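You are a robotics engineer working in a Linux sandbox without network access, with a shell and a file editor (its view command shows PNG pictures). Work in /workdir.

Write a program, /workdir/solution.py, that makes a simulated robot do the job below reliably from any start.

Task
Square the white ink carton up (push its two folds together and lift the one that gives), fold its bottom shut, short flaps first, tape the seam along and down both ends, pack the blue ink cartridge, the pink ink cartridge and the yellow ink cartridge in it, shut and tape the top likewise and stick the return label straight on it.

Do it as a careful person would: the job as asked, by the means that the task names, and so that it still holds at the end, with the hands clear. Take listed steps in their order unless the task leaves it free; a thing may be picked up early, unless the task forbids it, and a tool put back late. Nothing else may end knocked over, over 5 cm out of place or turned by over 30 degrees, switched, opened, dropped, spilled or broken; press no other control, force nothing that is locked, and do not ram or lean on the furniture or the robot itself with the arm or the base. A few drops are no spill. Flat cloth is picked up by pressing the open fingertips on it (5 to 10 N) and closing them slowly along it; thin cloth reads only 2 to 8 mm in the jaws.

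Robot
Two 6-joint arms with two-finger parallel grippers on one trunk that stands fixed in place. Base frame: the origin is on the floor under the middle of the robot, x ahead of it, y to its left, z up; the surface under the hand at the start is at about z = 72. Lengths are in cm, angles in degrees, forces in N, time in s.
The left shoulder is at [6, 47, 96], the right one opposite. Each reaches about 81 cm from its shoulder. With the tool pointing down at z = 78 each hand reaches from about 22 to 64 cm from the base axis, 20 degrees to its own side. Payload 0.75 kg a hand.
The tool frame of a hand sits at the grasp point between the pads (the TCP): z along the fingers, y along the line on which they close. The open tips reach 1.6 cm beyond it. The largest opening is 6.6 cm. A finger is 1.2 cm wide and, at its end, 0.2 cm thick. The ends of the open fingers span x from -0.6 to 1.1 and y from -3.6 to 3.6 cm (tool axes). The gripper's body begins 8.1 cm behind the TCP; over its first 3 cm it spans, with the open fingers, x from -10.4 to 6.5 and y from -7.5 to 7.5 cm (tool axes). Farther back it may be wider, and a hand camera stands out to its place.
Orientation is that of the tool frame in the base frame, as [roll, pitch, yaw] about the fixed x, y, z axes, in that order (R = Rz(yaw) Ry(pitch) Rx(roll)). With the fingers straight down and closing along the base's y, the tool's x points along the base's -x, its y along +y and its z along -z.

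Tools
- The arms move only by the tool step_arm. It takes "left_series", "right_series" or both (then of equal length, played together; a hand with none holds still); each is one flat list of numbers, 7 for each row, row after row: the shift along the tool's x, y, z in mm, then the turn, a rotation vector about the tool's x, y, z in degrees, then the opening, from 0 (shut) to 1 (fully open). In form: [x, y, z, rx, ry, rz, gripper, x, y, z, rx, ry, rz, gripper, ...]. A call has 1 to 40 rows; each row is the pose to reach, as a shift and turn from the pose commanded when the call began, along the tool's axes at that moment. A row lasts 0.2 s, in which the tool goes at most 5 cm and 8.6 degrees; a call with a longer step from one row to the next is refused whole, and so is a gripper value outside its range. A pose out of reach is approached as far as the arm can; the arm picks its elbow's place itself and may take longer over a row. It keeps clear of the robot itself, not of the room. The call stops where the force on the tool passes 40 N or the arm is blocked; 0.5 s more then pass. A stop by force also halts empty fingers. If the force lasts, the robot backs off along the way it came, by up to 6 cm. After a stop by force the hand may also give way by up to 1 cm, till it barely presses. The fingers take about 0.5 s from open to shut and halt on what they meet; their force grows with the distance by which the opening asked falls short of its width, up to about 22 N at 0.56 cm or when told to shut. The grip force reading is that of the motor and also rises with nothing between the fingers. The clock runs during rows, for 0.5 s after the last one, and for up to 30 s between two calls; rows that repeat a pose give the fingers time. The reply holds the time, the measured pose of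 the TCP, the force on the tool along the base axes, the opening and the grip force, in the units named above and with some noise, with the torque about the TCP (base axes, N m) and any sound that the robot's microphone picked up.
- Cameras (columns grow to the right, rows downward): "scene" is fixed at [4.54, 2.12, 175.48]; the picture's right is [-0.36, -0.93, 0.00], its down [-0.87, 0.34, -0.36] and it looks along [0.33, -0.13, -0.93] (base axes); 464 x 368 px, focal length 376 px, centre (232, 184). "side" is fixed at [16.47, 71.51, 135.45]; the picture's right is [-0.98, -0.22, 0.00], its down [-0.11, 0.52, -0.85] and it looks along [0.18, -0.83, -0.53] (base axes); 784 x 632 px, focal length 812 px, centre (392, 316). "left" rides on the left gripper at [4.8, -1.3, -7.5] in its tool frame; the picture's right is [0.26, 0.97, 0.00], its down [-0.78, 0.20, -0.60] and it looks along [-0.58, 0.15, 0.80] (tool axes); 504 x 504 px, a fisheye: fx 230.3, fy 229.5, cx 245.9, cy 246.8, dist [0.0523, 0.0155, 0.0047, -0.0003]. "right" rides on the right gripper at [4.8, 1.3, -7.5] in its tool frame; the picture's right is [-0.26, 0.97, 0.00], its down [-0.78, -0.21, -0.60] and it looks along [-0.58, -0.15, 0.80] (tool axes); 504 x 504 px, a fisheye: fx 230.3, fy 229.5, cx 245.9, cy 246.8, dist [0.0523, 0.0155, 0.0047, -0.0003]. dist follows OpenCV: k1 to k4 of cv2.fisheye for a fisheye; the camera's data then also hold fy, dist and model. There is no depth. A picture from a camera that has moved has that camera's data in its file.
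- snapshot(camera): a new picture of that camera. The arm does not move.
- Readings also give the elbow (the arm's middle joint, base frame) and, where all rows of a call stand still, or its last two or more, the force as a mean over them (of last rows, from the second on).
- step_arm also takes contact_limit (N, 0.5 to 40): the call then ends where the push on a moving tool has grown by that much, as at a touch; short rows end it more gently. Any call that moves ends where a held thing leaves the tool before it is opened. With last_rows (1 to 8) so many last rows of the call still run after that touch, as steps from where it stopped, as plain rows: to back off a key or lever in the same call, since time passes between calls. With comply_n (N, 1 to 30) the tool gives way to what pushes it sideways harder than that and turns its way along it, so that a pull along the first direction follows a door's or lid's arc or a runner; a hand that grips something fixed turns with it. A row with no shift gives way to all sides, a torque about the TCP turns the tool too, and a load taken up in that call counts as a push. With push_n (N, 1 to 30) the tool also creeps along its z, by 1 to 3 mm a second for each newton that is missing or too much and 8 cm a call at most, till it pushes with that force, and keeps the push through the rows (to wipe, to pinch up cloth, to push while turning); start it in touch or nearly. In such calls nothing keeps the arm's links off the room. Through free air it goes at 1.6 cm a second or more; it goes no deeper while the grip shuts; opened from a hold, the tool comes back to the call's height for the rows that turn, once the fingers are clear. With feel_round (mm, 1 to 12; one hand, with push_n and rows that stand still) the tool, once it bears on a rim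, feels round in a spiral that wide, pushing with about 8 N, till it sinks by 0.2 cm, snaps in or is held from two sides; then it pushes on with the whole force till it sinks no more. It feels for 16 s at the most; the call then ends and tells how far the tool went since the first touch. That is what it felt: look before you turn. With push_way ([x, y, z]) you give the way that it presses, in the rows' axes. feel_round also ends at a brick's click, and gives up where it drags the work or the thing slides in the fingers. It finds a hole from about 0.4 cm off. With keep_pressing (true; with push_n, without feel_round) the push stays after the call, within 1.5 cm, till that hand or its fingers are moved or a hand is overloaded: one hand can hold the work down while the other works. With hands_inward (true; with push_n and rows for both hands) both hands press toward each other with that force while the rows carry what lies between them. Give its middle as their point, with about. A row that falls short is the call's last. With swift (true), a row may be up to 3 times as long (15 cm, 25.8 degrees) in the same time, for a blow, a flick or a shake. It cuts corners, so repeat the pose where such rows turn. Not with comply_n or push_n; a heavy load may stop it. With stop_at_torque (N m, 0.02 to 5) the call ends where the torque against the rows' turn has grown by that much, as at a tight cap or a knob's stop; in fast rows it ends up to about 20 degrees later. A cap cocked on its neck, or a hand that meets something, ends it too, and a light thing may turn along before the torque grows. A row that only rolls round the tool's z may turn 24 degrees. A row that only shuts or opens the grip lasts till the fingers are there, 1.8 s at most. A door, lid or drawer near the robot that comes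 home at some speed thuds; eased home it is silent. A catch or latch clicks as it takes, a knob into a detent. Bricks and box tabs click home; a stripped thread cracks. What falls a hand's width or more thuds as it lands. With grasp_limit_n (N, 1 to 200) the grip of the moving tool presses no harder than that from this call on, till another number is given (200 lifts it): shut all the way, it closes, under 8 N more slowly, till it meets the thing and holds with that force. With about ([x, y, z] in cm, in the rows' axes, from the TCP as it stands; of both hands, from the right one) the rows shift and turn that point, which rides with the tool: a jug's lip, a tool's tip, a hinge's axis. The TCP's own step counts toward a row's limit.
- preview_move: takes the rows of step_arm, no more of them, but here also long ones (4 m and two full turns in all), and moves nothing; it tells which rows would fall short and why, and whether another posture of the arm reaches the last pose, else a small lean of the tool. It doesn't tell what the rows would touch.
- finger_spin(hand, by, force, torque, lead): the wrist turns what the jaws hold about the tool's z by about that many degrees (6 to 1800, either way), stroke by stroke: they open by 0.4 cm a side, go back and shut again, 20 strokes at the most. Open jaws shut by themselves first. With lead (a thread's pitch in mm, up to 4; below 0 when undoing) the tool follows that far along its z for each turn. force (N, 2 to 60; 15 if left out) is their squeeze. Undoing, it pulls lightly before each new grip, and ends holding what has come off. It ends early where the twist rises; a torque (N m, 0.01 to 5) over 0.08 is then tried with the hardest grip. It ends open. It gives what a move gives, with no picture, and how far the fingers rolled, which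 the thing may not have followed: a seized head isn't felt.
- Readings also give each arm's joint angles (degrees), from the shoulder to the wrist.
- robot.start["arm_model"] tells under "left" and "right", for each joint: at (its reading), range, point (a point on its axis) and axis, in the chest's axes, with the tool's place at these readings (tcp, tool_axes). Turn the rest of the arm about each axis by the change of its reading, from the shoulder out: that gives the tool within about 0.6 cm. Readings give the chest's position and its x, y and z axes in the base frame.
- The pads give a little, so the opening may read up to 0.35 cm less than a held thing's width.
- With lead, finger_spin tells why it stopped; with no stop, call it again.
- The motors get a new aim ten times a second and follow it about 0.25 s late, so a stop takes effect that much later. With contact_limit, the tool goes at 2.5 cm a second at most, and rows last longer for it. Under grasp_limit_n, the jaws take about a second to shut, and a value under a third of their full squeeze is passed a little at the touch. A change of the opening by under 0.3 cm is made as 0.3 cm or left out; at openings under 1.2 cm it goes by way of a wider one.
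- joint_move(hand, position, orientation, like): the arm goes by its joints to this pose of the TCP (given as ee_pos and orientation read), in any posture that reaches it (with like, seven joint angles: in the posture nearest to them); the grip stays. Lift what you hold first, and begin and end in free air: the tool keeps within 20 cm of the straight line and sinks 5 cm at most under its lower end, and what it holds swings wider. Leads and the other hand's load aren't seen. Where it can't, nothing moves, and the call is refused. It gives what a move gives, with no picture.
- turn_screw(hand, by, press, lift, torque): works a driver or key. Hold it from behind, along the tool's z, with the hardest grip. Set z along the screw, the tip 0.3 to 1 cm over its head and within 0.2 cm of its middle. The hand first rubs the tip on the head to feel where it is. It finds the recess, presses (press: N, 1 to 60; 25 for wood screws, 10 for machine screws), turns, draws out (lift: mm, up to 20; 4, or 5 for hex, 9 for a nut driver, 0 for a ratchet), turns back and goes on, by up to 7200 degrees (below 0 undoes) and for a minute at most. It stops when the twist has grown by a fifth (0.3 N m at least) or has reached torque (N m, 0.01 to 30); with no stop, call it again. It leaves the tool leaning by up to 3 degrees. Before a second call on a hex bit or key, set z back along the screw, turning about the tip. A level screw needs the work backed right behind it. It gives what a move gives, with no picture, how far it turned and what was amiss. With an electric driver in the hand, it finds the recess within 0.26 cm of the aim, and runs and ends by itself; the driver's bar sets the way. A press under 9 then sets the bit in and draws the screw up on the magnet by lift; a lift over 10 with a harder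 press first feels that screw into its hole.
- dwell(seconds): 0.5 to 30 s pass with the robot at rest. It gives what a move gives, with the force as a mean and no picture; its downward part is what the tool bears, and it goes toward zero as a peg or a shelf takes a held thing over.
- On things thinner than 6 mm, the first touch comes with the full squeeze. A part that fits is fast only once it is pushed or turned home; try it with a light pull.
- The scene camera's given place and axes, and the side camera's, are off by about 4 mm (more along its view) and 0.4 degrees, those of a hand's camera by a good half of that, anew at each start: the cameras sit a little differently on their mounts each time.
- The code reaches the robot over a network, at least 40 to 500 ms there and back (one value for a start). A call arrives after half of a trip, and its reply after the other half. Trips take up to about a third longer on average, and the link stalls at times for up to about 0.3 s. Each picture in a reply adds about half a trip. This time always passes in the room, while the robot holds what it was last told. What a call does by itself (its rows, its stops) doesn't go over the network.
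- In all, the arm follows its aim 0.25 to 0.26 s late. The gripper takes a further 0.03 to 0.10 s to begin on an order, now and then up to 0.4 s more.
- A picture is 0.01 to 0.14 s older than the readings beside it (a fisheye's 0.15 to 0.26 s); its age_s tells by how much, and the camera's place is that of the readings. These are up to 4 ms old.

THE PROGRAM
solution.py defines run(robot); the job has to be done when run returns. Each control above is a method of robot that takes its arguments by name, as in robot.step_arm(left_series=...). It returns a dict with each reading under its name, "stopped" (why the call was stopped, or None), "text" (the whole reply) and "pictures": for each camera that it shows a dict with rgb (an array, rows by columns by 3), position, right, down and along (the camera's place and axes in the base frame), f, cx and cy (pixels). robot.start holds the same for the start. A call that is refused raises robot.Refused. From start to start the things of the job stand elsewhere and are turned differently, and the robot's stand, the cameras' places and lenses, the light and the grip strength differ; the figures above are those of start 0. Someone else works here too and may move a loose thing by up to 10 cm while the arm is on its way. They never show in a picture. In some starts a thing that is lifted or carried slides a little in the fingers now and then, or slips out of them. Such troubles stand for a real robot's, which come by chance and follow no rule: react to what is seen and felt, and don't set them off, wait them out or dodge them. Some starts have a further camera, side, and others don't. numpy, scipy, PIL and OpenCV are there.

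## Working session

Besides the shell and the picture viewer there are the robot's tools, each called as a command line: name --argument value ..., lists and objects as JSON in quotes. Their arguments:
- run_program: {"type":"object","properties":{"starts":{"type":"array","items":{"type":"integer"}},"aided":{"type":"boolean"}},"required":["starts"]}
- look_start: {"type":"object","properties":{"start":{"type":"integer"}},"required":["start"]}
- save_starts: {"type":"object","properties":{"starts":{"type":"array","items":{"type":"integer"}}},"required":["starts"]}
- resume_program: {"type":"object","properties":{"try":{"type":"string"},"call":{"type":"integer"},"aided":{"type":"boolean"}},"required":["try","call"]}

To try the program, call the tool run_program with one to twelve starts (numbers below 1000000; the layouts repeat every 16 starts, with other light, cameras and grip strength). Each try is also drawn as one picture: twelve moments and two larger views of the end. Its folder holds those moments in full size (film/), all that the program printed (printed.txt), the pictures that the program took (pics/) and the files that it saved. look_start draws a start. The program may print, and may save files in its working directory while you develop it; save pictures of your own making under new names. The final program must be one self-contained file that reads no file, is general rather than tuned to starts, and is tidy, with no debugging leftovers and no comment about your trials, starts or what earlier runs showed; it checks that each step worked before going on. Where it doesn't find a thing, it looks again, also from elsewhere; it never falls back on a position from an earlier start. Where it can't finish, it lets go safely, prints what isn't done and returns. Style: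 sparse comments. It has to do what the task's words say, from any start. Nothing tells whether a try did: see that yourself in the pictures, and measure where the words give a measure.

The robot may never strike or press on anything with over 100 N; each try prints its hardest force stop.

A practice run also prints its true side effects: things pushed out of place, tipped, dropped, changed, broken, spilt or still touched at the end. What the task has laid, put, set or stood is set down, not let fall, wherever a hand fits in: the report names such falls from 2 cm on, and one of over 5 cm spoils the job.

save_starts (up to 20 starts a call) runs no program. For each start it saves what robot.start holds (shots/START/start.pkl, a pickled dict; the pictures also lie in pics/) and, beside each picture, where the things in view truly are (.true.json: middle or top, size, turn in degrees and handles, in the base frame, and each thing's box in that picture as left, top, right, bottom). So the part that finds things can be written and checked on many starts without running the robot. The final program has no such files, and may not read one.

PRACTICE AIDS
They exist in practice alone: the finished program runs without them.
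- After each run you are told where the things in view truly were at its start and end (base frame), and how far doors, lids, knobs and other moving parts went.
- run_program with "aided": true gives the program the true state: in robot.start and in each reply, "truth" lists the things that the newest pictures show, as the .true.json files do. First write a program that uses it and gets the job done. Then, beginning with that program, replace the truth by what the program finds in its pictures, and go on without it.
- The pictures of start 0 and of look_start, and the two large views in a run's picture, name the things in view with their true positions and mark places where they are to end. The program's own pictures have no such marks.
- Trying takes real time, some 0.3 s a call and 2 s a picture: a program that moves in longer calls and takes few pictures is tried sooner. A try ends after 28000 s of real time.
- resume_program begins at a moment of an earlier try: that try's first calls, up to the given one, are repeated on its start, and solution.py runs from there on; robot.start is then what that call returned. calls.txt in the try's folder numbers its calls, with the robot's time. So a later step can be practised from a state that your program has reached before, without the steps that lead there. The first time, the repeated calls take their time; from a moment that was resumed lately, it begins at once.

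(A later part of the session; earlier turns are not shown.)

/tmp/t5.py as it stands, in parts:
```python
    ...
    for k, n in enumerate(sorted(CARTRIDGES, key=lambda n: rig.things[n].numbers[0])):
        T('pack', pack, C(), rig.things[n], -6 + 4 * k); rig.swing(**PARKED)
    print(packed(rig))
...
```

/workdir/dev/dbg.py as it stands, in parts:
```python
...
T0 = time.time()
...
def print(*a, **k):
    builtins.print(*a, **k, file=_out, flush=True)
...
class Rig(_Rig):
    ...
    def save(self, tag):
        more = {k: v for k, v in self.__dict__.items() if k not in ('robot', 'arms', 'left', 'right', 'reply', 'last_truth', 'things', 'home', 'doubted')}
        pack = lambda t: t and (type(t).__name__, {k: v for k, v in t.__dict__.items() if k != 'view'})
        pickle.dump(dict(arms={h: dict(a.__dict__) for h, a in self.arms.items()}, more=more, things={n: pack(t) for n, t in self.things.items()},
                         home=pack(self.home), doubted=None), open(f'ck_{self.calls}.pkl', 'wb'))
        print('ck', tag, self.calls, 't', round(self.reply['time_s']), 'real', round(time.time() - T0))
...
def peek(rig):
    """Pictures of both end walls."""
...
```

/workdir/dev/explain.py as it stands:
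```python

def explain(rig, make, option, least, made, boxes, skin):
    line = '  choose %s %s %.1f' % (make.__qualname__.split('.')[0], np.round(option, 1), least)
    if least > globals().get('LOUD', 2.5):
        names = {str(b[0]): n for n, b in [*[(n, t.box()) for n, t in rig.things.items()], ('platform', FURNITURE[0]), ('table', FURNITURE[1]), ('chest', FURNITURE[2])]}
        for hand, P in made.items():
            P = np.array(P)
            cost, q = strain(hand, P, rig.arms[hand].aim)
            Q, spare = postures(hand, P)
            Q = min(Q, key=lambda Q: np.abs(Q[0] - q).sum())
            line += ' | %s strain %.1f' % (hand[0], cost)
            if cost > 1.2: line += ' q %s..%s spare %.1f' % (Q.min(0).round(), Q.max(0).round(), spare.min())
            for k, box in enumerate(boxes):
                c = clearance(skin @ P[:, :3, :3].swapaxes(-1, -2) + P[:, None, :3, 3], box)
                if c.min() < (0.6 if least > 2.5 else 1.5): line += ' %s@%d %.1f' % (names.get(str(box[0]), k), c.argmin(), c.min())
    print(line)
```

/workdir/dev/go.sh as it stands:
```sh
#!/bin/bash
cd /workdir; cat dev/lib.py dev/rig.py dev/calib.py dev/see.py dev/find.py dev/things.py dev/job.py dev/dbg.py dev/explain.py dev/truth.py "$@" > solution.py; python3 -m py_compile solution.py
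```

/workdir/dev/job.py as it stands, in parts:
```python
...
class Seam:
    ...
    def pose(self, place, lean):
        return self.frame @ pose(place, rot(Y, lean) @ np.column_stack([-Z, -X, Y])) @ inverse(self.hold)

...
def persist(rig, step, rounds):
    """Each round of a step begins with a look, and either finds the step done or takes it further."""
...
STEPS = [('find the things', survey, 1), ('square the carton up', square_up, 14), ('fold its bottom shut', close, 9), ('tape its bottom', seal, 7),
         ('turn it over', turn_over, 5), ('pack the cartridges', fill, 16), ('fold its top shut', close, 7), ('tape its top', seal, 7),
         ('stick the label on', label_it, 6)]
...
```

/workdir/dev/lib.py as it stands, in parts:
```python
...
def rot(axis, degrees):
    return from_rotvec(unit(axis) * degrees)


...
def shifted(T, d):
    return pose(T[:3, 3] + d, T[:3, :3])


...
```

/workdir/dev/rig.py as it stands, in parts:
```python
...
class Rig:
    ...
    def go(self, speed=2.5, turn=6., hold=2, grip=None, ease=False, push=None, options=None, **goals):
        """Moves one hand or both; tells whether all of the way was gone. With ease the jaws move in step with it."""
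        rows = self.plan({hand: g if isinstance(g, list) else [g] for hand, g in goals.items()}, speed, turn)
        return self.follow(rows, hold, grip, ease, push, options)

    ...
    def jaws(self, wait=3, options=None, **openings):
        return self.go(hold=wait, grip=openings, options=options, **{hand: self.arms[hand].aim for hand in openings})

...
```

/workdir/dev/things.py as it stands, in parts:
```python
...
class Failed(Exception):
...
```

View /tmp/a.png

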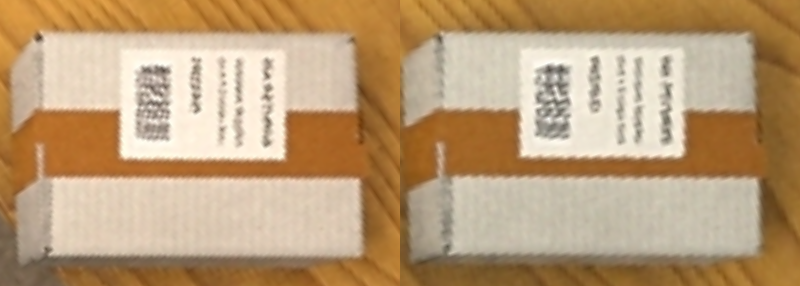

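```bash
cd /workdir; cat > dev/e59.py <<'EOF'
def run(robot):
    for k, n in ((1, 9), (2, 6), (3, 4), (4, 3), (5, 11), (6, 4), (7, 4), (8, 3)):
        STEPS[k] = (*STEPS[k][:2], n)
    rig = Rig(robot)
    rig.has_side = 'side' in robot.start['pictures']
    yellow = [t['centre'] for t in robot.start.get('truth') or [] if t['name'].startswith('yellow')]
    if yellow and abs(yellow[0][0] - 37.7) + abs(yellow[0][1] + 34) < 0.5:
        plain, n = check_hold, [0]
        def topple(rig, width):
            n[0] += 'cartridge' in rig.held
            if n[0] == 4 + 1 and 'cartridge' in rig.held:
                print('  TOPPLE')
                T = rig.right.goal
                rig.go(right=shifted(T, -4 * Z) @ pose(R=rot(X, 0)), speed=1.5)
                rig.go(right=shifted(T, -4 * Z) @ pose(R=rot(X, 42)), speed=1.5)
                rig.jaws(right=1); rig.go(right=T); rig.jaws(right=0)
            n[0] += n[0] == 3
            plain(rig, width)
        globals()['check_hold'] = topple
    for k, (name, step, rounds) in enumerate(STEPS):
        print('####', k, name)
        def timed(rig):
            if time.time() - T0 > 4000: raise Failed('real time')
            return step(rig)
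        try: persist(rig, timed, rounds)
        except Failed as why: return print('FAILED', why)
        if k in (3, 7): peek(rig)
        rig.save('after %d' % k)
EOF
sed -i 's/if n\[0\] == 4 + 1 and/if n[0] == 6 and/' dev/e59.py
sed -i 's/, -6 + 4 \* k)/, -8.5 + 4 * k)/' /tmp/t5.py; python3 /tmp/t5.py 2>&1 | grep -E '^==|Error|!!|line' | cut -c1-60 | tr '\n' ';' | cut -c1-900; bash dev/go.sh dev/e59.py
```

```text
== squeeze 2.5s 57 rows [50.  6.  0.  2.];== stand 0.4s 123 rows [42. -6. 90. 45.  0.  0.  0.  0.];== overbend 0.2s 131 rows [41. -8. 74. 90.  0.  0.  0.  0.];== carry 0.2s 79 rows [ 40.  -6. 128.  90.   0.   0.   0.   ;== shut_short 1.5s 276 rows [ 40.  -6. 128.  90.  95.   0.  ;== shut 0.6s 148 rows [ 40.  -6. 128.  90.  88.  52.  88.  5;== steer 0.3s 45 rows [ 40. -10. 139.  90.  88.  52.  88.  5;== tape 1.6s 494 rows [ 40. -10. 139.  90.  90.  90.  90.  9;== flip 0.7s 119 rows [43. -7. 65. 90.  0.  0.  0.  0.];== steer 0.5s 67 rows [ 40.  -6. 103.  90.   0.   0.   0.   ;== steer 0.4s 57 rows [ 40.  -6. 128.  90.   0.   0.   0.   ;== splay 1.2s 61 rows [ 40.  -6. 128.  90.   0. -38.   0. -3;== splay 0.4s 61 rows [ 40.  -6. 128.  90. -45. -38. -45. -3;== pack 0.3s 121 rows [ 40.  -6. 128.  90. -45. -38. -45. -3;== pack 0.8s 133 rows [ 40.  -6. 128.  90. -45. -38. -45. -3;== pack 0.3s 1
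```

```bash
cd /workdir; wc -l solution.py dev/*.py | tail -80 | head -90; ls runs | tail -15
```

```text
    27 dev/e20.py
    21 dev/e21.py
    24 dev/e22.py
    25 dev/e23.py
    23 dev/e24.py
    42 dev/e25.py
    46 dev/e26.py
    34 dev/e27.py
    41 dev/e28.py
    23 dev/e29.py
    21 dev/e3.py
    22 dev/e30.py
    39 dev/e31.py
    67 dev/e32.py
    66 dev/e33.py
    35 dev/e34.py
    32 dev/e35.py
    48 dev/e36.py
    16 dev/e37.py
    15 dev/e38.py
    14 dev/e39.py
    12 dev/e3b.py
    13 dev/e4.py
     9 dev/e40.py
    14 dev/e41.py
    17 dev/e42.py
    44 dev/e43.py
    51 dev/e44.py
     2 dev/e45.py
     3 dev/e46.py
    17 dev/e47.py
     5 dev/e48.py
     8 dev/e49.py
    18 dev/e5.py
     5 dev/e50.py
     4 dev/e51.py
    12 dev/e52.py
     7 dev/e53.py
    30 dev/e54.py
    11 dev/e55.py
    53 dev/e56.py
    20 dev/e57.py
    14 dev/e58.py
    28 dev/e59.py
    16 dev/e6.py
    17 dev/e7.py
    32 dev/e8.py
    16 dev/e9.py
     8 dev/ed.py
    92 dev/env.py
    16 dev/explain.py
   124 dev/find.py
    88 dev/find0.py
     7 dev/ik.py
   799 dev/job.py
   644 dev/job_073.py
   700 dev/job_077.py
   741 dev/job_078.py
   745 dev/job_081.py
   769 dev/job_084.py
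   794 dev/job_085.py
   611 dev/job_mid.py
   372 dev/job_old.py
    16 dev/legs.py
   170 dev/lib.py
    21 dev/ov.py
   378 dev/rig.py
   159 dev/rig0.py
   292 dev/rig1.py
   336 dev/rig_073.py
   362 dev/rig_084.py
   376 dev/rig_085.py
    83 dev/see.py
    15 dev/sheet.py
   261 dev/things.py
   256 dev/things_085.py
    30 dev/truth.py
    19 dev/view.py
    11 dev/walls.py
 13385 total
082_start9
083_start0
084_start1
085_start0
085_start1
085_start10
085_start12
085_start13
085_start2
085_start3
085_start4
085_start5
085_start6
085_start7
085_start9
```

run_program --starts '[24,27,30,31,19,23,25,17,0,20,21,26]' --aided true

```text
start 24: the program ran to its end; ended at 1782 s after 685 calls; force stops 0; side effects: none; picture: runs/086_start24/film.png
truly, at the start (base frame, cm): white ink carton middle [49.0, 1.9, 72.2], turned -111.0 degrees; blue ink cartridge middle [35.5, -33.0, 74.6], turned 2.0 degrees; white ink carton inside top [44.8, 3.5, 79.8], turned -111.0 degrees; pink ink cartridge middle [43.1, -36.2, 74.6], turned -5.0 degrees; yellow ink cartridge middle [58.0, -30.7, 74.6], turned -140.0 degrees; return label middle [66.9, 25.2, 79.5], turned -93.0 degrees; white ink carton left bottom flap middle [42.4, 8.3, 72.8], turned to 0.0 degrees (shut 90.0, open 0.0); white ink carton front bottom flap middle [40.7, 5.2, 72.2], turned to 0.0 degrees (shut 90.0, open 0.0); white ink carton back wall middle [43.5, -12.0, 73.1], turned to 178.0 degrees (shut 90.0, open 0.0); white ink carton back top flap middle [51.8, -15.3, 73.1], turned to 0.0 degrees (shut 90.0, open 0.0); white ink carton right bottom flap middle [34.4, -12.2, 72.4], turned to -0.0 degrees (shut 90.0, open 0.0); white ink carton left wall middle [50.3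, 5.2, 72.8], turned to 2.0 degrees (shut 90.0, open 0.0); white ink carton back bottom flap middle [35.3, -8.8, 73.1], turned to 0.0 degrees (shut 90.0, open 0.0); blue tape gun middle [50.2, -51.5, 74.9], turned 11.0 degrees; white ink carton left top flap middle [58.2, 2.1, 72.8], turned to 0.0 degrees (shut 90.0, open 0.0); white ink carton front top flap middle [57.3, -1.3, 72.2], turned to 0.0 degrees (shut 90.0, open 0.0)
truly, at the end (base frame, cm): white ink carton middle [43.9, -3.0, 77.2], turned -41.0 degrees; return label middle [41.0, -6.8, 82.5], turned -131.0 degrees; blue tape gun middle [52.2, -51.9, 74.9], turned 10.0 degrees
truly, parts that move: white ink carton left bottom flap turns from 90 (shut) to 0 (open) degrees: 0 at the start, -0.5 to 159.4 on the way, 89.7 at the end; white ink carton front bottom flap turns from 90 (shut) to 0 (open) degrees: 0 at the start, -2 to 90.4 on the way, 90 at the end; white ink carton back wall turns from 90 (shut) to 0 (open) degrees: 178 at the start, 48.6 to 178 on the way, 92.6 at the end; white ink carton back top flap turns from 90 (shut) to 0 (open) degrees: 0 at the start, -64.2 to 90.3 on the way, 90.1 at the end; white ink carton right bottom flap turns from 90 (shut) to 0 (open) degrees: -0 at the start, -1 to 164.8 on the way, 89.7 at the end; white ink carton left wall turns from 90 (shut) to 0 (open) degrees: 2 at the start, 2 to 131.4 on the way, 87.4 at the end; white ink carton back bottom flap turns from 90 (shut) to 0 (open) degrees: 0 at the start, -1.9 to 90.4 on the way, 90 at the end; white ink carton left top flap turns from 90 (shut) to 0 (open) degrees: 0 at the start, -85.3 to 158.4 on the way, 95.7 at the end

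start 27: the program ran to its end; ended at 1907 s after 723 calls; force stops 0; side effects: none; picture: runs/086_start27/film.png
truly, at the start (base frame, cm): white ink carton middle [47.8, 0.0, 72.2], turned -90.0 degrees; blue ink cartridge middle [34.3, -34.0, 74.6], turned 3.0 degrees; white ink carton inside top [43.3, 0.0, 79.8], turned -90.0 degrees; pink ink cartridge middle [56.4, -33.7, 74.6], turned -82.0 degrees; yellow ink cartridge middle [47.7, -34.0, 74.6], turned 2.0 degrees; return label middle [55.3, 25.5, 79.5], turned -90.0 degrees; white ink carton left bottom flap middle [39.3, 3.5, 72.8], turned to 0.0 degrees (shut 90.0, open 0.0); white ink carton front bottom flap middle [38.9, 0.0, 72.2], turned to 0.0 degrees (shut 90.0, open 0.0); white ink carton left wall middle [47.8, 3.5, 72.8], turned to 2.0 degrees (shut 90.0, open 0.0); white ink carton back bottom flap middle [38.9, -15.0, 73.1], turned to 0.0 degrees (shut 90.0, open 0.0); white ink carton left top flap middle [56.3, 3.5, 72.8], turned to 0.0 degrees (shut 90.0, open 0.0); white ink carton back wall middle [47.8, -15.0, 73.1], turned to 178.0 degrees (shut 90.0, open 0.0); white ink carton front top flap middle [56.7, 0.0, 72.2], turned to 0.0 degrees (shut 90.0, open 0.0); label feeder middle [57.9, 25.5, 75.7], turned -90.0 degrees; white ink carton back top flap middle [56.7, -15.0, 73.1], turned to 0.0 degrees (shut 90.0, open 0.0); blue tape gun middle [51.2, -47.3, 74.9], turned -2.0 degrees
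truly, at the end (base frame, cm): white ink carton middle [41.6, -1.7, 77.2], turned -40.0 degrees; white ink carton inside top [36.7, -7.6, 72.8], turned -40.0 degrees; return label middle [39.2, -6.1, 82.5], turned -130.0 degrees; blue tape gun middle [52.1, -46.4, 74.9], turned 7.0 degrees
truly, parts that move: white ink carton left bottom flap turns from 90 (shut) to 0 (open) degrees: 0 at the start, -0.1 to 162.3 on the way, 94.8 at the end; white ink carton front bottom flap turns from 90 (shut) to 0 (open) degrees: 0 at the start, -2.2 to 90.5 on the way, 90 at the end; white ink carton left wall turns from 90 (shut) to 0 (open) degrees: 2 at the start, 2 to 134 on the way, 87.4 at the end; white ink carton back bottom flap turns from 90 (shut) to 0 (open) degrees: 0 at the start, -1.9 to 90.4 on the way, 90 at the end; white ink carton left top flap turns from 90 (shut) to 0 (open) degrees: 0 at the start, -83.7 to 157.7 on the way, 94.5 at the end; white ink carton back wall turns from 90 (shut) to 0 (open) degrees: 178 at the start, 46 to 178 on the way, 92.6 at the end; white ink carton front top flap turns from 90 (shut) to 0 (open) degrees: 0 at the start, -67.1 to 90.4 on the way, 90.2 at the end; white ink carton back top flap turns from 90 (shut) to 0 (open) degrees: 0 at the start, -60.1 to 90.3 on the way, 90.1 at the end

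start 30: the program ran to its end; ended at 281 s after 101 calls; force stops 0; side effects: none; picture: runs/086_start30/film.png
truly, at the start (base frame, cm): white ink carton middle [46.3, 4.8, 72.2], turned -93.0 degrees; blue ink cartridge middle [24.3, -34.0, 74.6], turned 3.0 degrees; white ink carton inside top [41.8, 5.0, 79.8], turned -93.0 degrees; pink ink cartridge middle [31.0, -34.0, 74.6], turned -2.0 degrees; yellow ink cartridge middle [40.7, -32.0, 74.6], turned 86.0 degrees; return label middle [45.3, 25.5, 79.5], turned -90.0 degrees; white ink carton left bottom flap middle [38.0, 8.8, 72.8], turned to 0.0 degrees (shut 90.0, open 0.0); white ink carton front bottom flap middle [37.4, 5.3, 72.2], turned to 0.0 degrees (shut 90.0, open 0.0); blue tape gun middle [41.2, -47.3, 74.9], turned -2.0 degrees; white ink carton left wall middle [46.5, 8.3, 72.8], turned to 2.0 degrees (shut 90.0, open 0.0); white ink carton back bottom flap middle [36.5, -9.7, 73.1], turned to 0.0 degrees (shut 90.0, open 0.0); white ink carton right wall middle [45.2, -13.7, 72.4], turned to 2.0 degrees (shut 90.0, open 0.0); white ink carton right bottom flap middle [36.7, -13.2, 72.4], turned to -0.0 degrees (shut 90.0, open 0.0); white ink carton back wall middle [45.4, -10.2, 73.1], turned to 178.0 degrees (shut 90.0, open 0.0); white ink carton right top flap middle [53.7, -14.2, 72.4], turned to -0.0 degrees (shut 90.0, open 0.0); white ink carton left top flap middle [54.9, 7.8, 72.8], turned to 0.0 degrees (shut 90.0, open 0.0)
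truly, at the end (base frame, cm): white ink carton middle [48.6, 4.8, 72.2], turned -90.0 degrees; blue ink cartridge middle [24.3, -34.0, 74.6], turned 3.0 degrees; white ink carton inside top [44.1, 4.8, 79.8], turned -90.0 degrees; pink ink cartridge middle [31.0, -34.0, 74.6], turned -2.0 degrees; yellow ink cartridge middle [40.7, -32.0, 74.6], turned 86.0 degrees; return label middle [40.6, 26.2, 79.5], turned -124.0 degrees; white ink carton right top flap middle [57.0, -13.8, 72.4], turned to -0.0 degrees (shut 90.0, open 0.0); carton leaflet middle [74.2, -7.4, 85.3], turned -89.0 degrees; white ink carton left top flap middle [57.1, 8.3, 72.8], turned to 0.0 degrees (shut 90.0, open 0.0); white ink carton back top flap middle [57.4, -10.2, 73.1], turned to 0.0 degrees (shut 90.0, open 0.0); white ink carton front top flap middle [57.5, 4.7, 72.2], turned to 0.0 degrees (shut 90.0, open 0.0); label feeder middle [42.7, 24.7, 75.7], turned -124.0 degrees; white ink carton right wall middle [48.5, -13.7, 72.4], turned to 2.0 degrees (shut 90.0, open 0.0); white ink carton left wall middle [48.6, 8.3, 72.8], turned to 2.0 degrees (shut 90.0, open 0.0); white ink carton back wall middle [48.5, -10.2, 73.1], turned to 178.0 degrees (shut 90.0, open 0.0); white ink carton left bottom flap middle [40.1, 8.3, 72.8], turned to 0.0 degrees (shut 90.0, open 0.0)
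truly, parts that move: white ink carton left bottom flap turns from 90 (shut) to 0 (open) degrees: 0 at the start, 0 to 0 on the way, 0 at the end; white ink carton front bottom flap turns from 90 (shut) to 0 (open) degrees: 0 at the start, 0 to 0.1 on the way, 0.1 at the end; white ink carton left wall turns from 90 (shut) to 0 (open) degrees: 2 at the start, 2 to 2 on the way, 2 at the end; white ink carton back bottom flap turns from 90 (shut) to 0 (open) degrees: 0 at the start, 0 to 0 on the way, 0 at the end; white ink carton right wall turns from 90 (shut) to 0 (open) degrees: 2 at the start, 2 to 2 on the way, 2 at the end; white ink carton right bottom flap turns from 90 (shut) to 0 (open) degrees: -0 at the start, -0 to -0 on the way, -0 at the end; white ink carton back wall turns from 90 (shut) to 0 (open) degrees: 178 at the start, 178 to 178 on the way, 178 at the end; white ink carton right top flap turns from 90 (shut) to 0 (open) degrees: -0 at the start, -0 to -0 on the way, -0 at the end

start 31: the program ran to its end; ended at 1421 s after 620 calls; force stops 0; side effects: none; picture: runs/086_start31/film.png
truly, at the start (base frame, cm): white ink carton middle [44.3, -1.5, 72.2], turned -71.0 degrees; blue ink cartridge middle [38.2, -34.1, 74.6], turned 23.0 degrees; white ink carton inside top [40.1, -2.9, 79.8], turned -71.0 degrees; pink ink cartridge middle [48.0, -35.5, 74.6], turned 1.0 degrees; yellow ink cartridge middle [56.5, -33.1, 74.6], turned -7.0 degrees; return label middle [49.8, 27.1, 79.5], turned -56.0 degrees; white ink carton left bottom flap middle [35.1, -0.9, 72.8], turned to 0.0 degrees (shut 90.0, open 0.0); white ink carton back bottom flap middle [40.7, -18.6, 73.1], turned to 0.0 degrees (shut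 90.0, open 0.0); white ink carton left wall middle [43.2, 1.8, 72.8], turned to 2.0 degrees (shut 90.0, open 0.0); white ink carton front bottom flap middle [35.9, -4.4, 72.2], turned to 0.0 degrees (shut 90.0, open 0.0); white ink carton back wall middle [49.1, -15.7, 73.1], turned to 178.0 degrees (shut 90.0, open 0.0); blue tape gun middle [55.4, -47.8, 74.9], turned 0.0 degrees; white ink carton left top flap middle [51.2, 4.5, 72.8], turned to 0.0 degrees (shut 90.0, open 0.0); white ink carton front top flap middle [52.7, 1.3, 72.2], turned to 0.0 degrees (shut 90.0, open 0.0); white ink carton back top flap middle [57.5, -12.9, 73.1], turned to 0.0 degrees (shut 90.0, open 0.0); label feeder middle [51.9, 28.5, 75.7], turned -56.0 degrees
truly, at the end (base frame, cm): white ink carton middle [43.7, -4.1, 77.2], turned -42.0 degrees; return label middle [40.8, -7.7, 82.5], turned -132.0 degrees
truly, parts that move: white ink carton left bottom flap turns from 90 (shut) to 0 (open) degrees: 0 at the start, -0.7 to 162.7 on the way, 93.5 at the end; white ink carton back bottom flap turns from 90 (shut) to 0 (open) degrees: 0 at the start, -2.4 to 90.5 on the way, 90 at the end; white ink carton left wall turns from 90 (shut) to 0 (open) degrees: 2 at the start, 2 to 132.5 on the way, 87.4 at the end; white ink carton front bottom flap turns from 90 (shut) to 0 (open) degrees: 0 at the start, -2.1 to 90.5 on the way, 90 at the end; white ink carton back wall turns from 90 (shut) to 0 (open) degrees: 178 at the start, 47.5 to 178 on the way, 92.6 at the end; white ink carton left top flap turns from 90 (shut) to 0 (open) degrees: 0 at the start, -86 to 159.1 on the way, 95.6 at the end; white ink carton front top flap turns from 90 (shut) to 0 (open) degrees: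 0 at the start, -72.5 to 90.5 on the way, 90.2 at the end; white ink carton back top flap turns from 90 (shut) to 0 (open) degrees: 0 at the start, -63.6 to 90.3 on the way, 90.2 at the end

start 19: the program ran to its end; ended at 1461 s after 613 calls; force stops 0; side effects: none; picture: runs/086_start19/film.png
truly, at the start (base frame, cm): white ink carton middle [47.5, 3.5, 72.2], turned -103.0 degrees; blue ink cartridge middle [29.3, -34.0, 74.6], turned 3.0 degrees; white ink carton inside top [43.1, 4.5, 79.8], turned -103.0 degrees; pink ink cartridge middle [36.0, -34.0, 74.6], turned -2.0 degrees; yellow ink cartridge middle [45.2, -32.6, 74.6], turned -74.0 degrees; return label middle [50.3, 25.5, 79.5], turned -90.0 degrees; white ink carton left bottom flap middle [40.0, 8.8, 72.8], turned to 0.0 degrees (shut 90.0, open 0.0); white ink carton front bottom flap middle [38.8, 5.4, 72.2], turned to 0.0 degrees (shut 90.0, open 0.0); white ink carton back bottom flap middle [35.6, -9.2, 73.1], turned to 0.0 degrees (shut 90.0, open 0.0); white ink carton left wall middle [48.3, 6.9, 72.8], turned to 2.0 degrees (shut 90.0, open 0.0); white ink carton right bottom flap middle [35.2, -12.7, 72.4], turned to -0.0 degrees (shut 90.0, open 0.0); white ink carton back wall middle [44.2, -11.1, 73.1], turned to 178.0 degrees (shut 90.0, open 0.0); blue tape gun middle [46.2, -47.3, 74.9], turned -2.0 degrees; white ink carton right wall middle [43.5, -14.6, 72.4], turned to 2.0 degrees (shut 90.0, open 0.0); white ink carton left top flap middle [56.5, 5.1, 72.8], turned to 0.0 degrees (shut 90.0, open 0.0); white ink carton front top flap middle [56.2, 1.5, 72.2], turned to 0.0 degrees (shut 90.0, open 0.0)
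truly, at the end (base frame, cm): white ink carton middle [43.8, -3.5, 77.2], turned -41.0 degrees; return label middle [40.7, -8.0, 82.5], turned -132.0 degrees; blue tape gun middle [46.7, -46.5, 74.9], turned 7.0 degrees
truly, parts that move: white ink carton left bottom flap turns from 90 (shut) to 0 (open) degrees: 0 at the start, -0.1 to 160.8 on the way, 92.4 at the end; white ink carton front bottom flap turns from 90 (shut) to 0 (open) degrees: 0 at the start, -2 to 90.3 on the way, 90 at the end; white ink carton back bottom flap turns from 90 (shut) to 0 (open) degrees: 0 at the start, -1.9 to 90.4 on the way, 90 at the end; white ink carton left wall turns from 90 (shut) to 0 (open) degrees: 2 at the start, 2 to 133.7 on the way, 87.4 at the end; white ink carton right bottom flap turns from 90 (shut) to 0 (open) degrees: -0 at the start, -0.5 to 153.8 on the way, 89.7 at the end; white ink carton back wall turns from 90 (shut) to 0 (open) degrees: 178 at the start, 46.3 to 178 on the way, 92.6 at the end; white ink carton right wall turns from 90 (shut) to 0 (open) degrees: 2 at the start, 2 to 133.7 on the way, 87.4 at the end; white ink carton left top flap turns from 90 (shut) to 0 (open) degrees: 0 at the start, -83.8 to 155 on the way, 91.4 at the end

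start 23: the program ran to its end; ended at 1784 s after 724 calls; force stops 0; side effects: none; picture: runs/086_start23/film.png
truly, at the start (base frame, cm): white ink carton middle [43.9, -1.0, 72.2], turned -90.0 degrees; blue ink cartridge middle [34.8, -34.0, 74.6], turned -20.0 degrees; white ink carton inside top [39.5, -0.9, 79.8], turned -90.0 degrees; pink ink cartridge middle [46.1, -33.4, 74.6], turned 16.0 degrees; yellow ink cartridge middle [56.0, -33.6, 74.6], turned 62.0 degrees; return label middle [65.3, 24.1, 79.5], turned -57.0 degrees; white ink carton left bottom flap middle [35.5, 2.6, 72.8], turned to 0.0 degrees (shut 90.0, open 0.0); white ink carton back bottom flap middle [34.9, -15.9, 73.1], turned to 0.0 degrees (shut 90.0, open 0.0); white ink carton front bottom flap middle [35.1, -0.9, 72.2], turned to 0.0 degrees (shut 90.0, open 0.0); white ink carton back wall middle [43.8, -16.0, 73.1], turned to 178.0 degrees (shut 90.0, open 0.0); white ink carton left wall middle [44.0, 2.5, 72.8], turned to 2.0 degrees (shut 90.0, open 0.0); white ink carton back top flap middle [52.7, -16.0, 73.1], turned to 0.0 degrees (shut 90.0, open 0.0); white ink carton left top flap middle [52.5, 2.5, 72.8], turned to 0.0 degrees (shut 90.0, open 0.0); white ink carton front top flap middle [52.8, -1.0, 72.2], turned to 0.0 degrees (shut 90.0, open 0.0); blue tape gun middle [49.2, -51.0, 74.9], turned -15.0 degrees
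truly, at the end (base frame, cm): white ink carton middle [44.3, -3.2, 77.2], turned -40.0 degrees; return label middle [41.1, -7.2, 82.5], turned -131.0 degrees; blue tape gun middle [51.3, -51.7, 74.9], turned -24.0 degrees
truly, parts that move: white ink carton left bottom flap turns from 90 (shut) to 0 (open) degrees: 0 at the start, -1 to 164 on the way, 95 at the end; white ink carton back bottom flap turns from 90 (shut) to 0 (open) degrees: 0 at the start, -2.1 to 90.4 on the way, 90 at the end; white ink carton front bottom flap turns from 90 (shut) to 0 (open) degrees: 0 at the start, -2.1 to 90.5 on the way, 90 at the end; white ink carton back wall turns from 90 (shut) to 0 (open) degrees: 178 at the start, 48.9 to 178 on the way, 92.6 at the end; white ink carton left wall turns from 90 (shut) to 0 (open) degrees: 2 at the start, 2 to 131.1 on the way, 87.4 at the end; white ink carton back top flap turns from 90 (shut) to 0 (open) degrees: 0 at the start, -67.5 to 90.3 on the way, 90.2 at the end; white ink carton left top flap turns from 90 (shut) to 0 (open) degrees: 0 at the start, -84.7 to 157.8 on the way, 95.1 at the end; white ink carton front top flap turns from 90 (shut) to 0 (open) degrees: 0 at the start, -68.1 to 90.4 on the way, 90.2 at the end

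start 25: the program ran to its end; ended at 914 s after 388 calls; force stops 0; side effects: none; picture: runs/086_start25/film.png
truly, at the start (base frame, cm): white ink carton middle [46.0, 0.5, 72.2], turned -110.0 degrees; blue ink cartridge middle [36.4, -32.3, 74.6], turned 18.0 degrees; white ink carton inside top [41.8, 2.0, 79.8], turned -110.0 degrees; pink ink cartridge middle [63.5, -29.2, 74.6], turned -27.0 degrees; yellow ink cartridge middle [44.2, -31.6, 74.6], turned 2.0 degrees; return label middle [59.1, 26.6, 79.5], turned -58.0 degrees; white ink carton right wall middle [39.8, -16.9, 72.4], turned to 2.0 degrees (shut 90.0, open 0.0); white ink carton back wall middle [41.0, -13.6, 73.1], turned to 178.0 degrees (shut 90.0, open 0.0); white ink carton back top flap middle [49.3, -16.6, 73.1], turned to 0.0 degrees (shut 90.0, open 0.0); white ink carton right bottom flap middle [31.8, -14.0, 72.4], turned to -0.0 degrees (shut 90.0, open 0.0); white ink carton back bottom flap middle [32.6, -10.6, 73.1], turned to 0.0 degrees (shut 90.0, open 0.0); white ink carton left bottom flap middle [39.2, 6.7, 72.8], turned to 0.0 degrees (shut 90.0, open 0.0); white ink carton front bottom flap middle [37.7, 3.5, 72.2], turned to 0.0 degrees (shut 90.0, open 0.0); blue tape gun middle [62.7, -45.0, 74.9], turned -3.0 degrees; white ink carton left wall middle [47.2, 3.8, 72.8], turned to 2.0 degrees (shut 90.0, open 0.0); white ink carton front top flap middle [54.4, -2.5, 72.2], turned to 0.0 degrees (shut 90.0, open 0.0)
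truly, at the end (base frame, cm): blue ink cartridge middle [36.4, -32.3, 74.6], turned 18.0 degrees; white ink carton inside top [40.1, -10.2, 89.1], turned -39.0 degrees; pink ink cartridge middle [63.5, -29.2, 74.6], turned -27.0 degrees; yellow ink cartridge middle [44.2, -31.6, 74.6], turned 2.0 degrees; return label middle [59.1, 26.6, 79.5], turned -58.0 degrees; white ink carton left bottom flap middle [34.6, -5.8, 88.9], turned to 95.5 degrees (shut 90.0, open 0.0); white ink carton front bottom flap middle [37.7, -13.2, 89.7], turned to 90.4 degrees (shut 90.0, open 0.0); white ink carton back bottom flap middle [43.1, -7.6, 89.6], turned to 90.4 degrees (shut 90.0, open 0.0); white ink carton left wall middle [31.7, -3.3, 84.6], turned to 87.5 degrees (shut 90.0, open 0.0); white ink carton right bottom flap middle [46.2, -14.9, 89.0], turned to 93.8 degrees (shut 90.0, open 0.0); white ink carton back wall middle [45.5, -4.6, 84.6], turned to 92.5 degrees (shut 90.0, open 0.0); blue tape gun middle [64.4, -46.7, 74.9], turned -13.0 degrees; white ink carton right wall middle [49.1, -17.4, 84.6], turned to 87.5 degrees (shut 90.0, open 0.0); white ink carton left top flap middle [31.7, -3.3, 76.1], turned to 0.0 degrees (shut 90.0, open 0.0); white ink carton front top flap middle [35.2, -16.2, 75.8], turned to -0.4 degrees (shut 90.0, open 0.0); white ink carton back top flap middle [45.1, -5.1, 75.7], turned to 8.5 degrees (shut 90.0, open 0.0)
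truly, parts that move: white ink carton right wall turns from 90 (shut) to 0 (open) degrees: 2 at the start, 2 to 131.4 on the way, 87.5 at the end; white ink carton back wall turns from 90 (shut) to 0 (open) degrees: 178 at the start, 48.6 to 178 on the way, 92.5 at the end; white ink carton back top flap turns from 90 (shut) to 0 (open) degrees: 0 at the start, -0.1 to 18.6 on the way, 8.5 at the end; white ink carton right bottom flap turns from 90 (shut) to 0 (open) degrees: -0 at the start, -1.6 to 156.1 on the way, 93.8 at the end; white ink carton back bottom flap turns from 90 (shut) to 0 (open) degrees: 0 at the start, -1.9 to 90.5 on the way, 90.4 at the end; white ink carton left bottom flap turns from 90 (shut) to 0 (open) degrees: 0 at the start, -1.5 to 163.2 on the way, 95.5 at the end; white ink carton front bottom flap turns from 90 (shut) to 0 (open) degrees: 0 at the start, -2 to 90.5 on the way, 90.4 at the end; white ink carton left wall turns from 90 (shut) to 0 (open) degrees: 2 at the start, 2 to 131.4 on the way, 87.5 at the end

start 17: the program ran to its end; ended at 535 s after 206 calls; force stops 0; side effects: none; picture: runs/086_start17/film.png
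truly, at the start (base frame, cm): blue ink cartridge middle [34.6, -33.9, 74.6], turned -19.0 degrees; white ink carton inside top [35.4, 3.7, 79.8], turned -88.0 degrees; pink ink cartridge middle [41.3, -33.9, 74.6], turned 9.0 degrees; yellow ink cartridge middle [54.3, -31.0, 74.6], turned 166.0 degrees; return label middle [67.1, 24.5, 79.5], turned -88.0 degrees; white ink carton left bottom flap middle [31.3, 7.1, 72.8], turned to 0.0 degrees (shut 90.0, open 0.0); white ink carton left wall middle [39.8, 7.3, 72.8], turned to 2.0 degrees (shut 90.0, open 0.0); white ink carton front bottom flap middle [31.0, 3.6, 72.2], turned to 0.0 degrees (shut 90.0, open 0.0); white ink carton left top flap middle [48.3, 7.5, 72.8], turned to 0.0 degrees (shut 90.0, open 0.0); white ink carton front top flap middle [48.7, 4.0, 72.2], turned to 0.0 degrees (shut 90.0, open 0.0); white ink carton back bottom flap middle [31.4, -11.4, 73.1], turned to 0.0 degrees (shut 90.0, open 0.0); white ink carton back wall middle [40.3, -11.2, 73.1], turned to 178.0 degrees (shut 90.0, open 0.0); white ink carton right wall middle [40.4, -14.7, 72.4], turned to 2.0 degrees (shut 90.0, open 0.0); white ink carton right top flap middle [48.9, -14.5, 72.4], turned to -0.0 degrees (shut 90.0, open 0.0); white ink carton back top flap middle [49.2, -10.9, 73.1], turned to 0.0 degrees (shut 90.0, open 0.0); white ink carton right bottom flap middle [31.9, -14.9, 72.4], turned to -0.0 degrees (shut 90.0, open 0.0)
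truly, at the end (base frame, cm): white ink carton middle [36.1, -10.5, 84.6], turned -52.0 degrees; blue ink cartridge middle [34.6, -33.9, 74.6], turned -19.0 degrees; white ink carton inside top [42.2, -5.8, 89.1], turned -52.0 degrees; pink ink cartridge middle [41.3, -33.9, 74.6], turned 9.0 degrees; yellow ink cartridge middle [54.3, -31.0, 74.6], turned 166.0 degrees; return label middle [67.1, 24.5, 79.5], turned -88.0 degrees; white ink carton front bottom flap middle [37.8, -9.2, 92.9], turned to 33.1 degrees (shut 90.0, open 0.0); white ink carton left bottom flap middle [37.8, -0.2, 88.9], turned to 96.0 degrees (shut 90.0, open 0.0); white ink carton back bottom flap middle [46.2, -3.4, 92.0], turned to 53.2 degrees (shut 90.0, open 0.0); white ink carton right bottom flap middle [47.0, -11.8, 89.3], turned to 90.3 degrees (shut 90.0, open 0.0); white ink carton left wall middle [35.5, 2.8, 84.6], turned to 87.9 degrees (shut 90.0, open 0.0); white ink carton right wall middle [49.2, -14.9, 84.6], turned to 87.9 degrees (shut 90.0, open 0.0); white ink carton back wall middle [48.6, -1.5, 84.6], turned to 92.1 degrees (shut 90.0, open 0.0); white ink carton front top flap middle [36.1, -10.6, 75.8], turned to -0.5 degrees (shut 90.0, open 0.0); white ink carton left top flap middle [35.5, 2.8, 76.1], turned to 0.5 degrees (shut 90.0, open 0.0); white ink carton right top flap middle [49.2, -14.9, 76.1], turned to -0.3 degrees (shut 90.0, open 0.0)
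truly, parts that move: white ink carton left bottom flap turns from 90 (shut) to 0 (open) degrees: 0 at the start, -0.5 to 159.5 on the way, 96 at the end; white ink carton left wall turns from 90 (shut) to 0 (open) degrees: 2 at the start, 2 to 131.6 on the way, 87.9 at the end; white ink carton front bottom flap turns from 90 (shut) to 0 (open) degrees: 0 at the start, -2 to 61.8 on the way, 33.1 at the end; white ink carton left top flap turns from 90 (shut) to 0 (open) degrees: 0 at the start, -0.1 to 0.5 on the way, 0.5 at the end; white ink carton front top flap turns from 90 (shut) to 0 (open) degrees: 0 at the start, -2.2 to 2.5 on the way, -0.5 at the end; white ink carton back bottom flap turns from 90 (shut) to 0 (open) degrees: 0 at the start, -2.9 to 90.3 on the way, 53.2 at the end; white ink carton back wall turns from 90 (shut) to 0 (open) degrees: 178 at the start, 48.4 to 178 on the way, 92.1 at the end; white ink carton right wall turns from 90 (shut) to 0 (open) degrees: 2 at the start, 2 to 131.6 on the way, 87.9 at the end

start 0: the program ran to its end; ended at 1700 s after 695 calls; force stops 0; side effects: none; picture: runs/086_start0/film.png
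truly, at the start (base frame, cm): white ink carton middle [37.8, 0.0, 72.2], turned -90.0 degrees; blue ink cartridge middle [24.3, -34.0, 74.6], turned 3.0 degrees; white ink carton inside top [33.3, 0.0, 79.8], turned -90.0 degrees; pink ink cartridge middle [45.3, -34.6, 74.6], turned -123.0 degrees; yellow ink cartridge middle [35.0, -33.7, 74.6], turned 21.0 degrees; return label middle [45.3, 25.5, 79.5], turned -90.0 degrees; white ink carton left wall middle [37.8, 3.5, 72.8], turned to 2.0 degrees (shut 90.0, open 0.0); white ink carton left bottom flap middle [29.3, 3.5, 72.8], turned to 0.0 degrees (shut 90.0, open 0.0); white ink carton front bottom flap middle [28.9, 0.0, 72.2], turned to 0.0 degrees (shut 90.0, open 0.0); white ink carton left top flap middle [46.3, 3.5, 72.8], turned to 0.0 degrees (shut 90.0, open 0.0); blue tape gun middle [41.2, -47.3, 74.9], turned -2.0 degrees; white ink carton front top flap middle [46.7, 0.0, 72.2], turned to 0.0 degrees (shut 90.0, open 0.0); white ink carton right bottom flap middle [29.3, -18.5, 72.4], turned to -0.0 degrees (shut 90.0, open 0.0); white ink carton back wall middle [37.8, -15.0, 73.1], turned to 178.0 degrees (shut 90.0, open 0.0); white ink carton back bottom flap middle [28.9, -15.0, 73.1], turned to 0.0 degrees (shut 90.0, open 0.0); label feeder middle [47.9, 25.5, 75.7], turned -90.0 degrees
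truly, at the end (base frame, cm): white ink carton middle [43.8, -4.0, 77.2], turned -40.0 degrees; return label middle [41.1, -8.2, 82.5], turned -131.0 degrees; blue tape gun middle [41.7, -46.4, 74.9], turned 8.0 degrees
truly, parts that move: white ink carton left wall turns from 90 (shut) to 0 (open) degrees: 2 at the start, 2 to 133.2 on the way, 87.5 at the end; white ink carton left bottom flap turns from 90 (shut) to 0 (open) degrees: 0 at the start, -0.5 to 162.9 on the way, 95.1 at the end; white ink carton front bottom flap turns from 90 (shut) to 0 (open) degrees: 0 at the start, -2.2 to 90.5 on the way, 90 at the end; white ink carton left top flap turns from 90 (shut) to 0 (open) degrees: 0 at the start, -85.3 to 158.2 on the way, 95.4 at the end; white ink carton front top flap turns from 90 (shut) to 0 (open) degrees: 0 at the start, -71.1 to 90.4 on the way, 90.2 at the end; white ink carton right bottom flap turns from 90 (shut) to 0 (open) degrees: -0 at the start, -0.2 to 155.8 on the way, 89.7 at the end; white ink carton back wall turns from 90 (shut) to 0 (open) degrees: 178 at the start, 46.8 to 178 on the way, 92.5 at the end; white ink carton back bottom flap turns from 90 (shut) to 0 (open) degrees: 0 at the start, -4.7 to 90.5 on the way, 90 at the end

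start 20: the program ran to its end; ended at 555 s after 211 calls; force stops 0; side effects: none; picture: runs/086_start20/film.png
truly, at the start (base frame, cm): blue ink cartridge middle [24.3, -34.0, 74.6], turned 3.0 degrees; white ink carton inside top [33.3, 0.0, 79.8], turned -90.0 degrees; pink ink cartridge middle [31.0, -34.0, 74.6], turned -2.0 degrees; yellow ink cartridge middle [44.3, -30.5, 74.6], turned 88.0 degrees; return label middle [45.3, 25.5, 79.5], turned -90.0 degrees; white ink carton left wall middle [37.8, 3.5, 72.8], turned to 2.0 degrees (shut 90.0, open 0.0); white ink carton left bottom flap middle [29.3, 3.5, 72.8], turned to 0.0 degrees (shut 90.0, open 0.0); white ink carton front bottom flap middle [28.9, 0.0, 72.2], turned to 0.0 degrees (shut 90.0, open 0.0); white ink carton left top flap middle [46.3, 3.5, 72.8], turned to 0.0 degrees (shut 90.0, open 0.0); white ink carton front top flap middle [46.7, 0.0, 72.2], turned to 0.0 degrees (shut 90.0, open 0.0); white ink carton back wall middle [37.8, -15.0, 73.1], turned to 178.0 degrees (shut 90.0, open 0.0); white ink carton back bottom flap middle [28.9, -15.0, 73.1], turned to 0.0 degrees (shut 90.0, open 0.0); white ink carton back top flap middle [46.7, -15.0, 73.1], turned to 0.0 degrees (shut 90.0, open 0.0); white ink carton right wall middle [37.8, -18.5, 72.4], turned to 2.0 degrees (shut 90.0, open 0.0); white ink carton right bottom flap middle [29.3, -18.5, 72.4], turned to -0.0 degrees (shut 90.0, open 0.0); white ink carton right top flap middle [46.3, -18.5, 72.4], turned to -0.0 degrees (shut 90.0, open 0.0)
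truly, at the end (base frame, cm): white ink carton middle [37.6, -10.5, 84.6], turned -50.0 degrees; blue ink cartridge middle [24.3, -34.0, 74.6], turned 3.0 degrees; white ink carton inside top [43.5, -5.6, 89.1], turned -50.0 degrees; pink ink cartridge middle [31.0, -34.0, 74.6], turned -2.0 degrees; yellow ink cartridge middle [44.3, -30.5, 74.6], turned 88.0 degrees; return label middle [45.3, 25.5, 79.5], turned -90.0 degrees; white ink carton front bottom flap middle [38.9, -9.4, 93.1], turned to 26.5 degrees (shut 90.0, open 0.0); white ink carton left bottom flap middle [38.9, -0.1, 88.9], turned to 95.4 degrees (shut 90.0, open 0.0); white ink carton back bottom flap middle [47.3, -2.9, 91.9], turned to 53.3 degrees (shut 90.0, open 0.0); white ink carton right bottom flap middle [48.4, -11.3, 89.4], turned to 88.8 degrees (shut 90.0, open 0.0); white ink carton left wall middle [36.5, 2.9, 84.6], turned to 88.6 degrees (shut 90.0, open 0.0); white ink carton right wall middle [50.8, -14.3, 84.6], turned to 88.6 degrees (shut 90.0, open 0.0); white ink carton back wall middle [49.7, -1.0, 84.6], turned to 91.4 degrees (shut 90.0, open 0.0); white ink carton front top flap middle [37.5, -10.5, 75.8], turned to -0.7 degrees (shut 90.0, open 0.0); white ink carton left top flap middle [36.5, 2.9, 76.1], turned to 0.4 degrees (shut 90.0, open 0.0); white ink carton right top flap middle [50.7, -14.4, 76.1], turned to -0.1 degrees (shut 90.0, open 0.0)
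truly, parts that move: white ink carton left wall turns from 90 (shut) to 0 (open) degrees: 2 at the start, 2 to 134.9 on the way, 88.6 at the end; white ink carton left bottom flap turns from 90 (shut) to 0 (open) degrees: 0 at the start, -0.4 to 159 on the way, 95.4 at the end; white ink carton front bottom flap turns from 90 (shut) to 0 (open) degrees: 0 at the start, -2.2 to 48.4 on the way, 26.5 at the end; white ink carton left top flap turns from 90 (shut) to 0 (open) degrees: 0 at the start, 0 to 0.4 on the way, 0.4 at the end; white ink carton front top flap turns from 90 (shut) to 0 (open) degrees: 0 at the start, -1.5 to 2.4 on the way, -0.7 at the end; white ink carton back wall turns from 90 (shut) to 0 (open) degrees: 178 at the start, 45.1 to 178 on the way, 91.4 at the end; white ink carton back bottom flap turns from 90 (shut) to 0 (open) degrees: 0 at the start, -2.4 to 90.5 on the way, 53.3 at the end; white ink carton back top flap turns from 90 (shut) to 0 (open) degrees: 0 at the start, 0 to 18.7 on the way, 8.5 at the end

start 21: the program ran to its end; ended at 1419 s after 567 calls; force stops 0; side effects: none; picture: runs/086_start21/film.png
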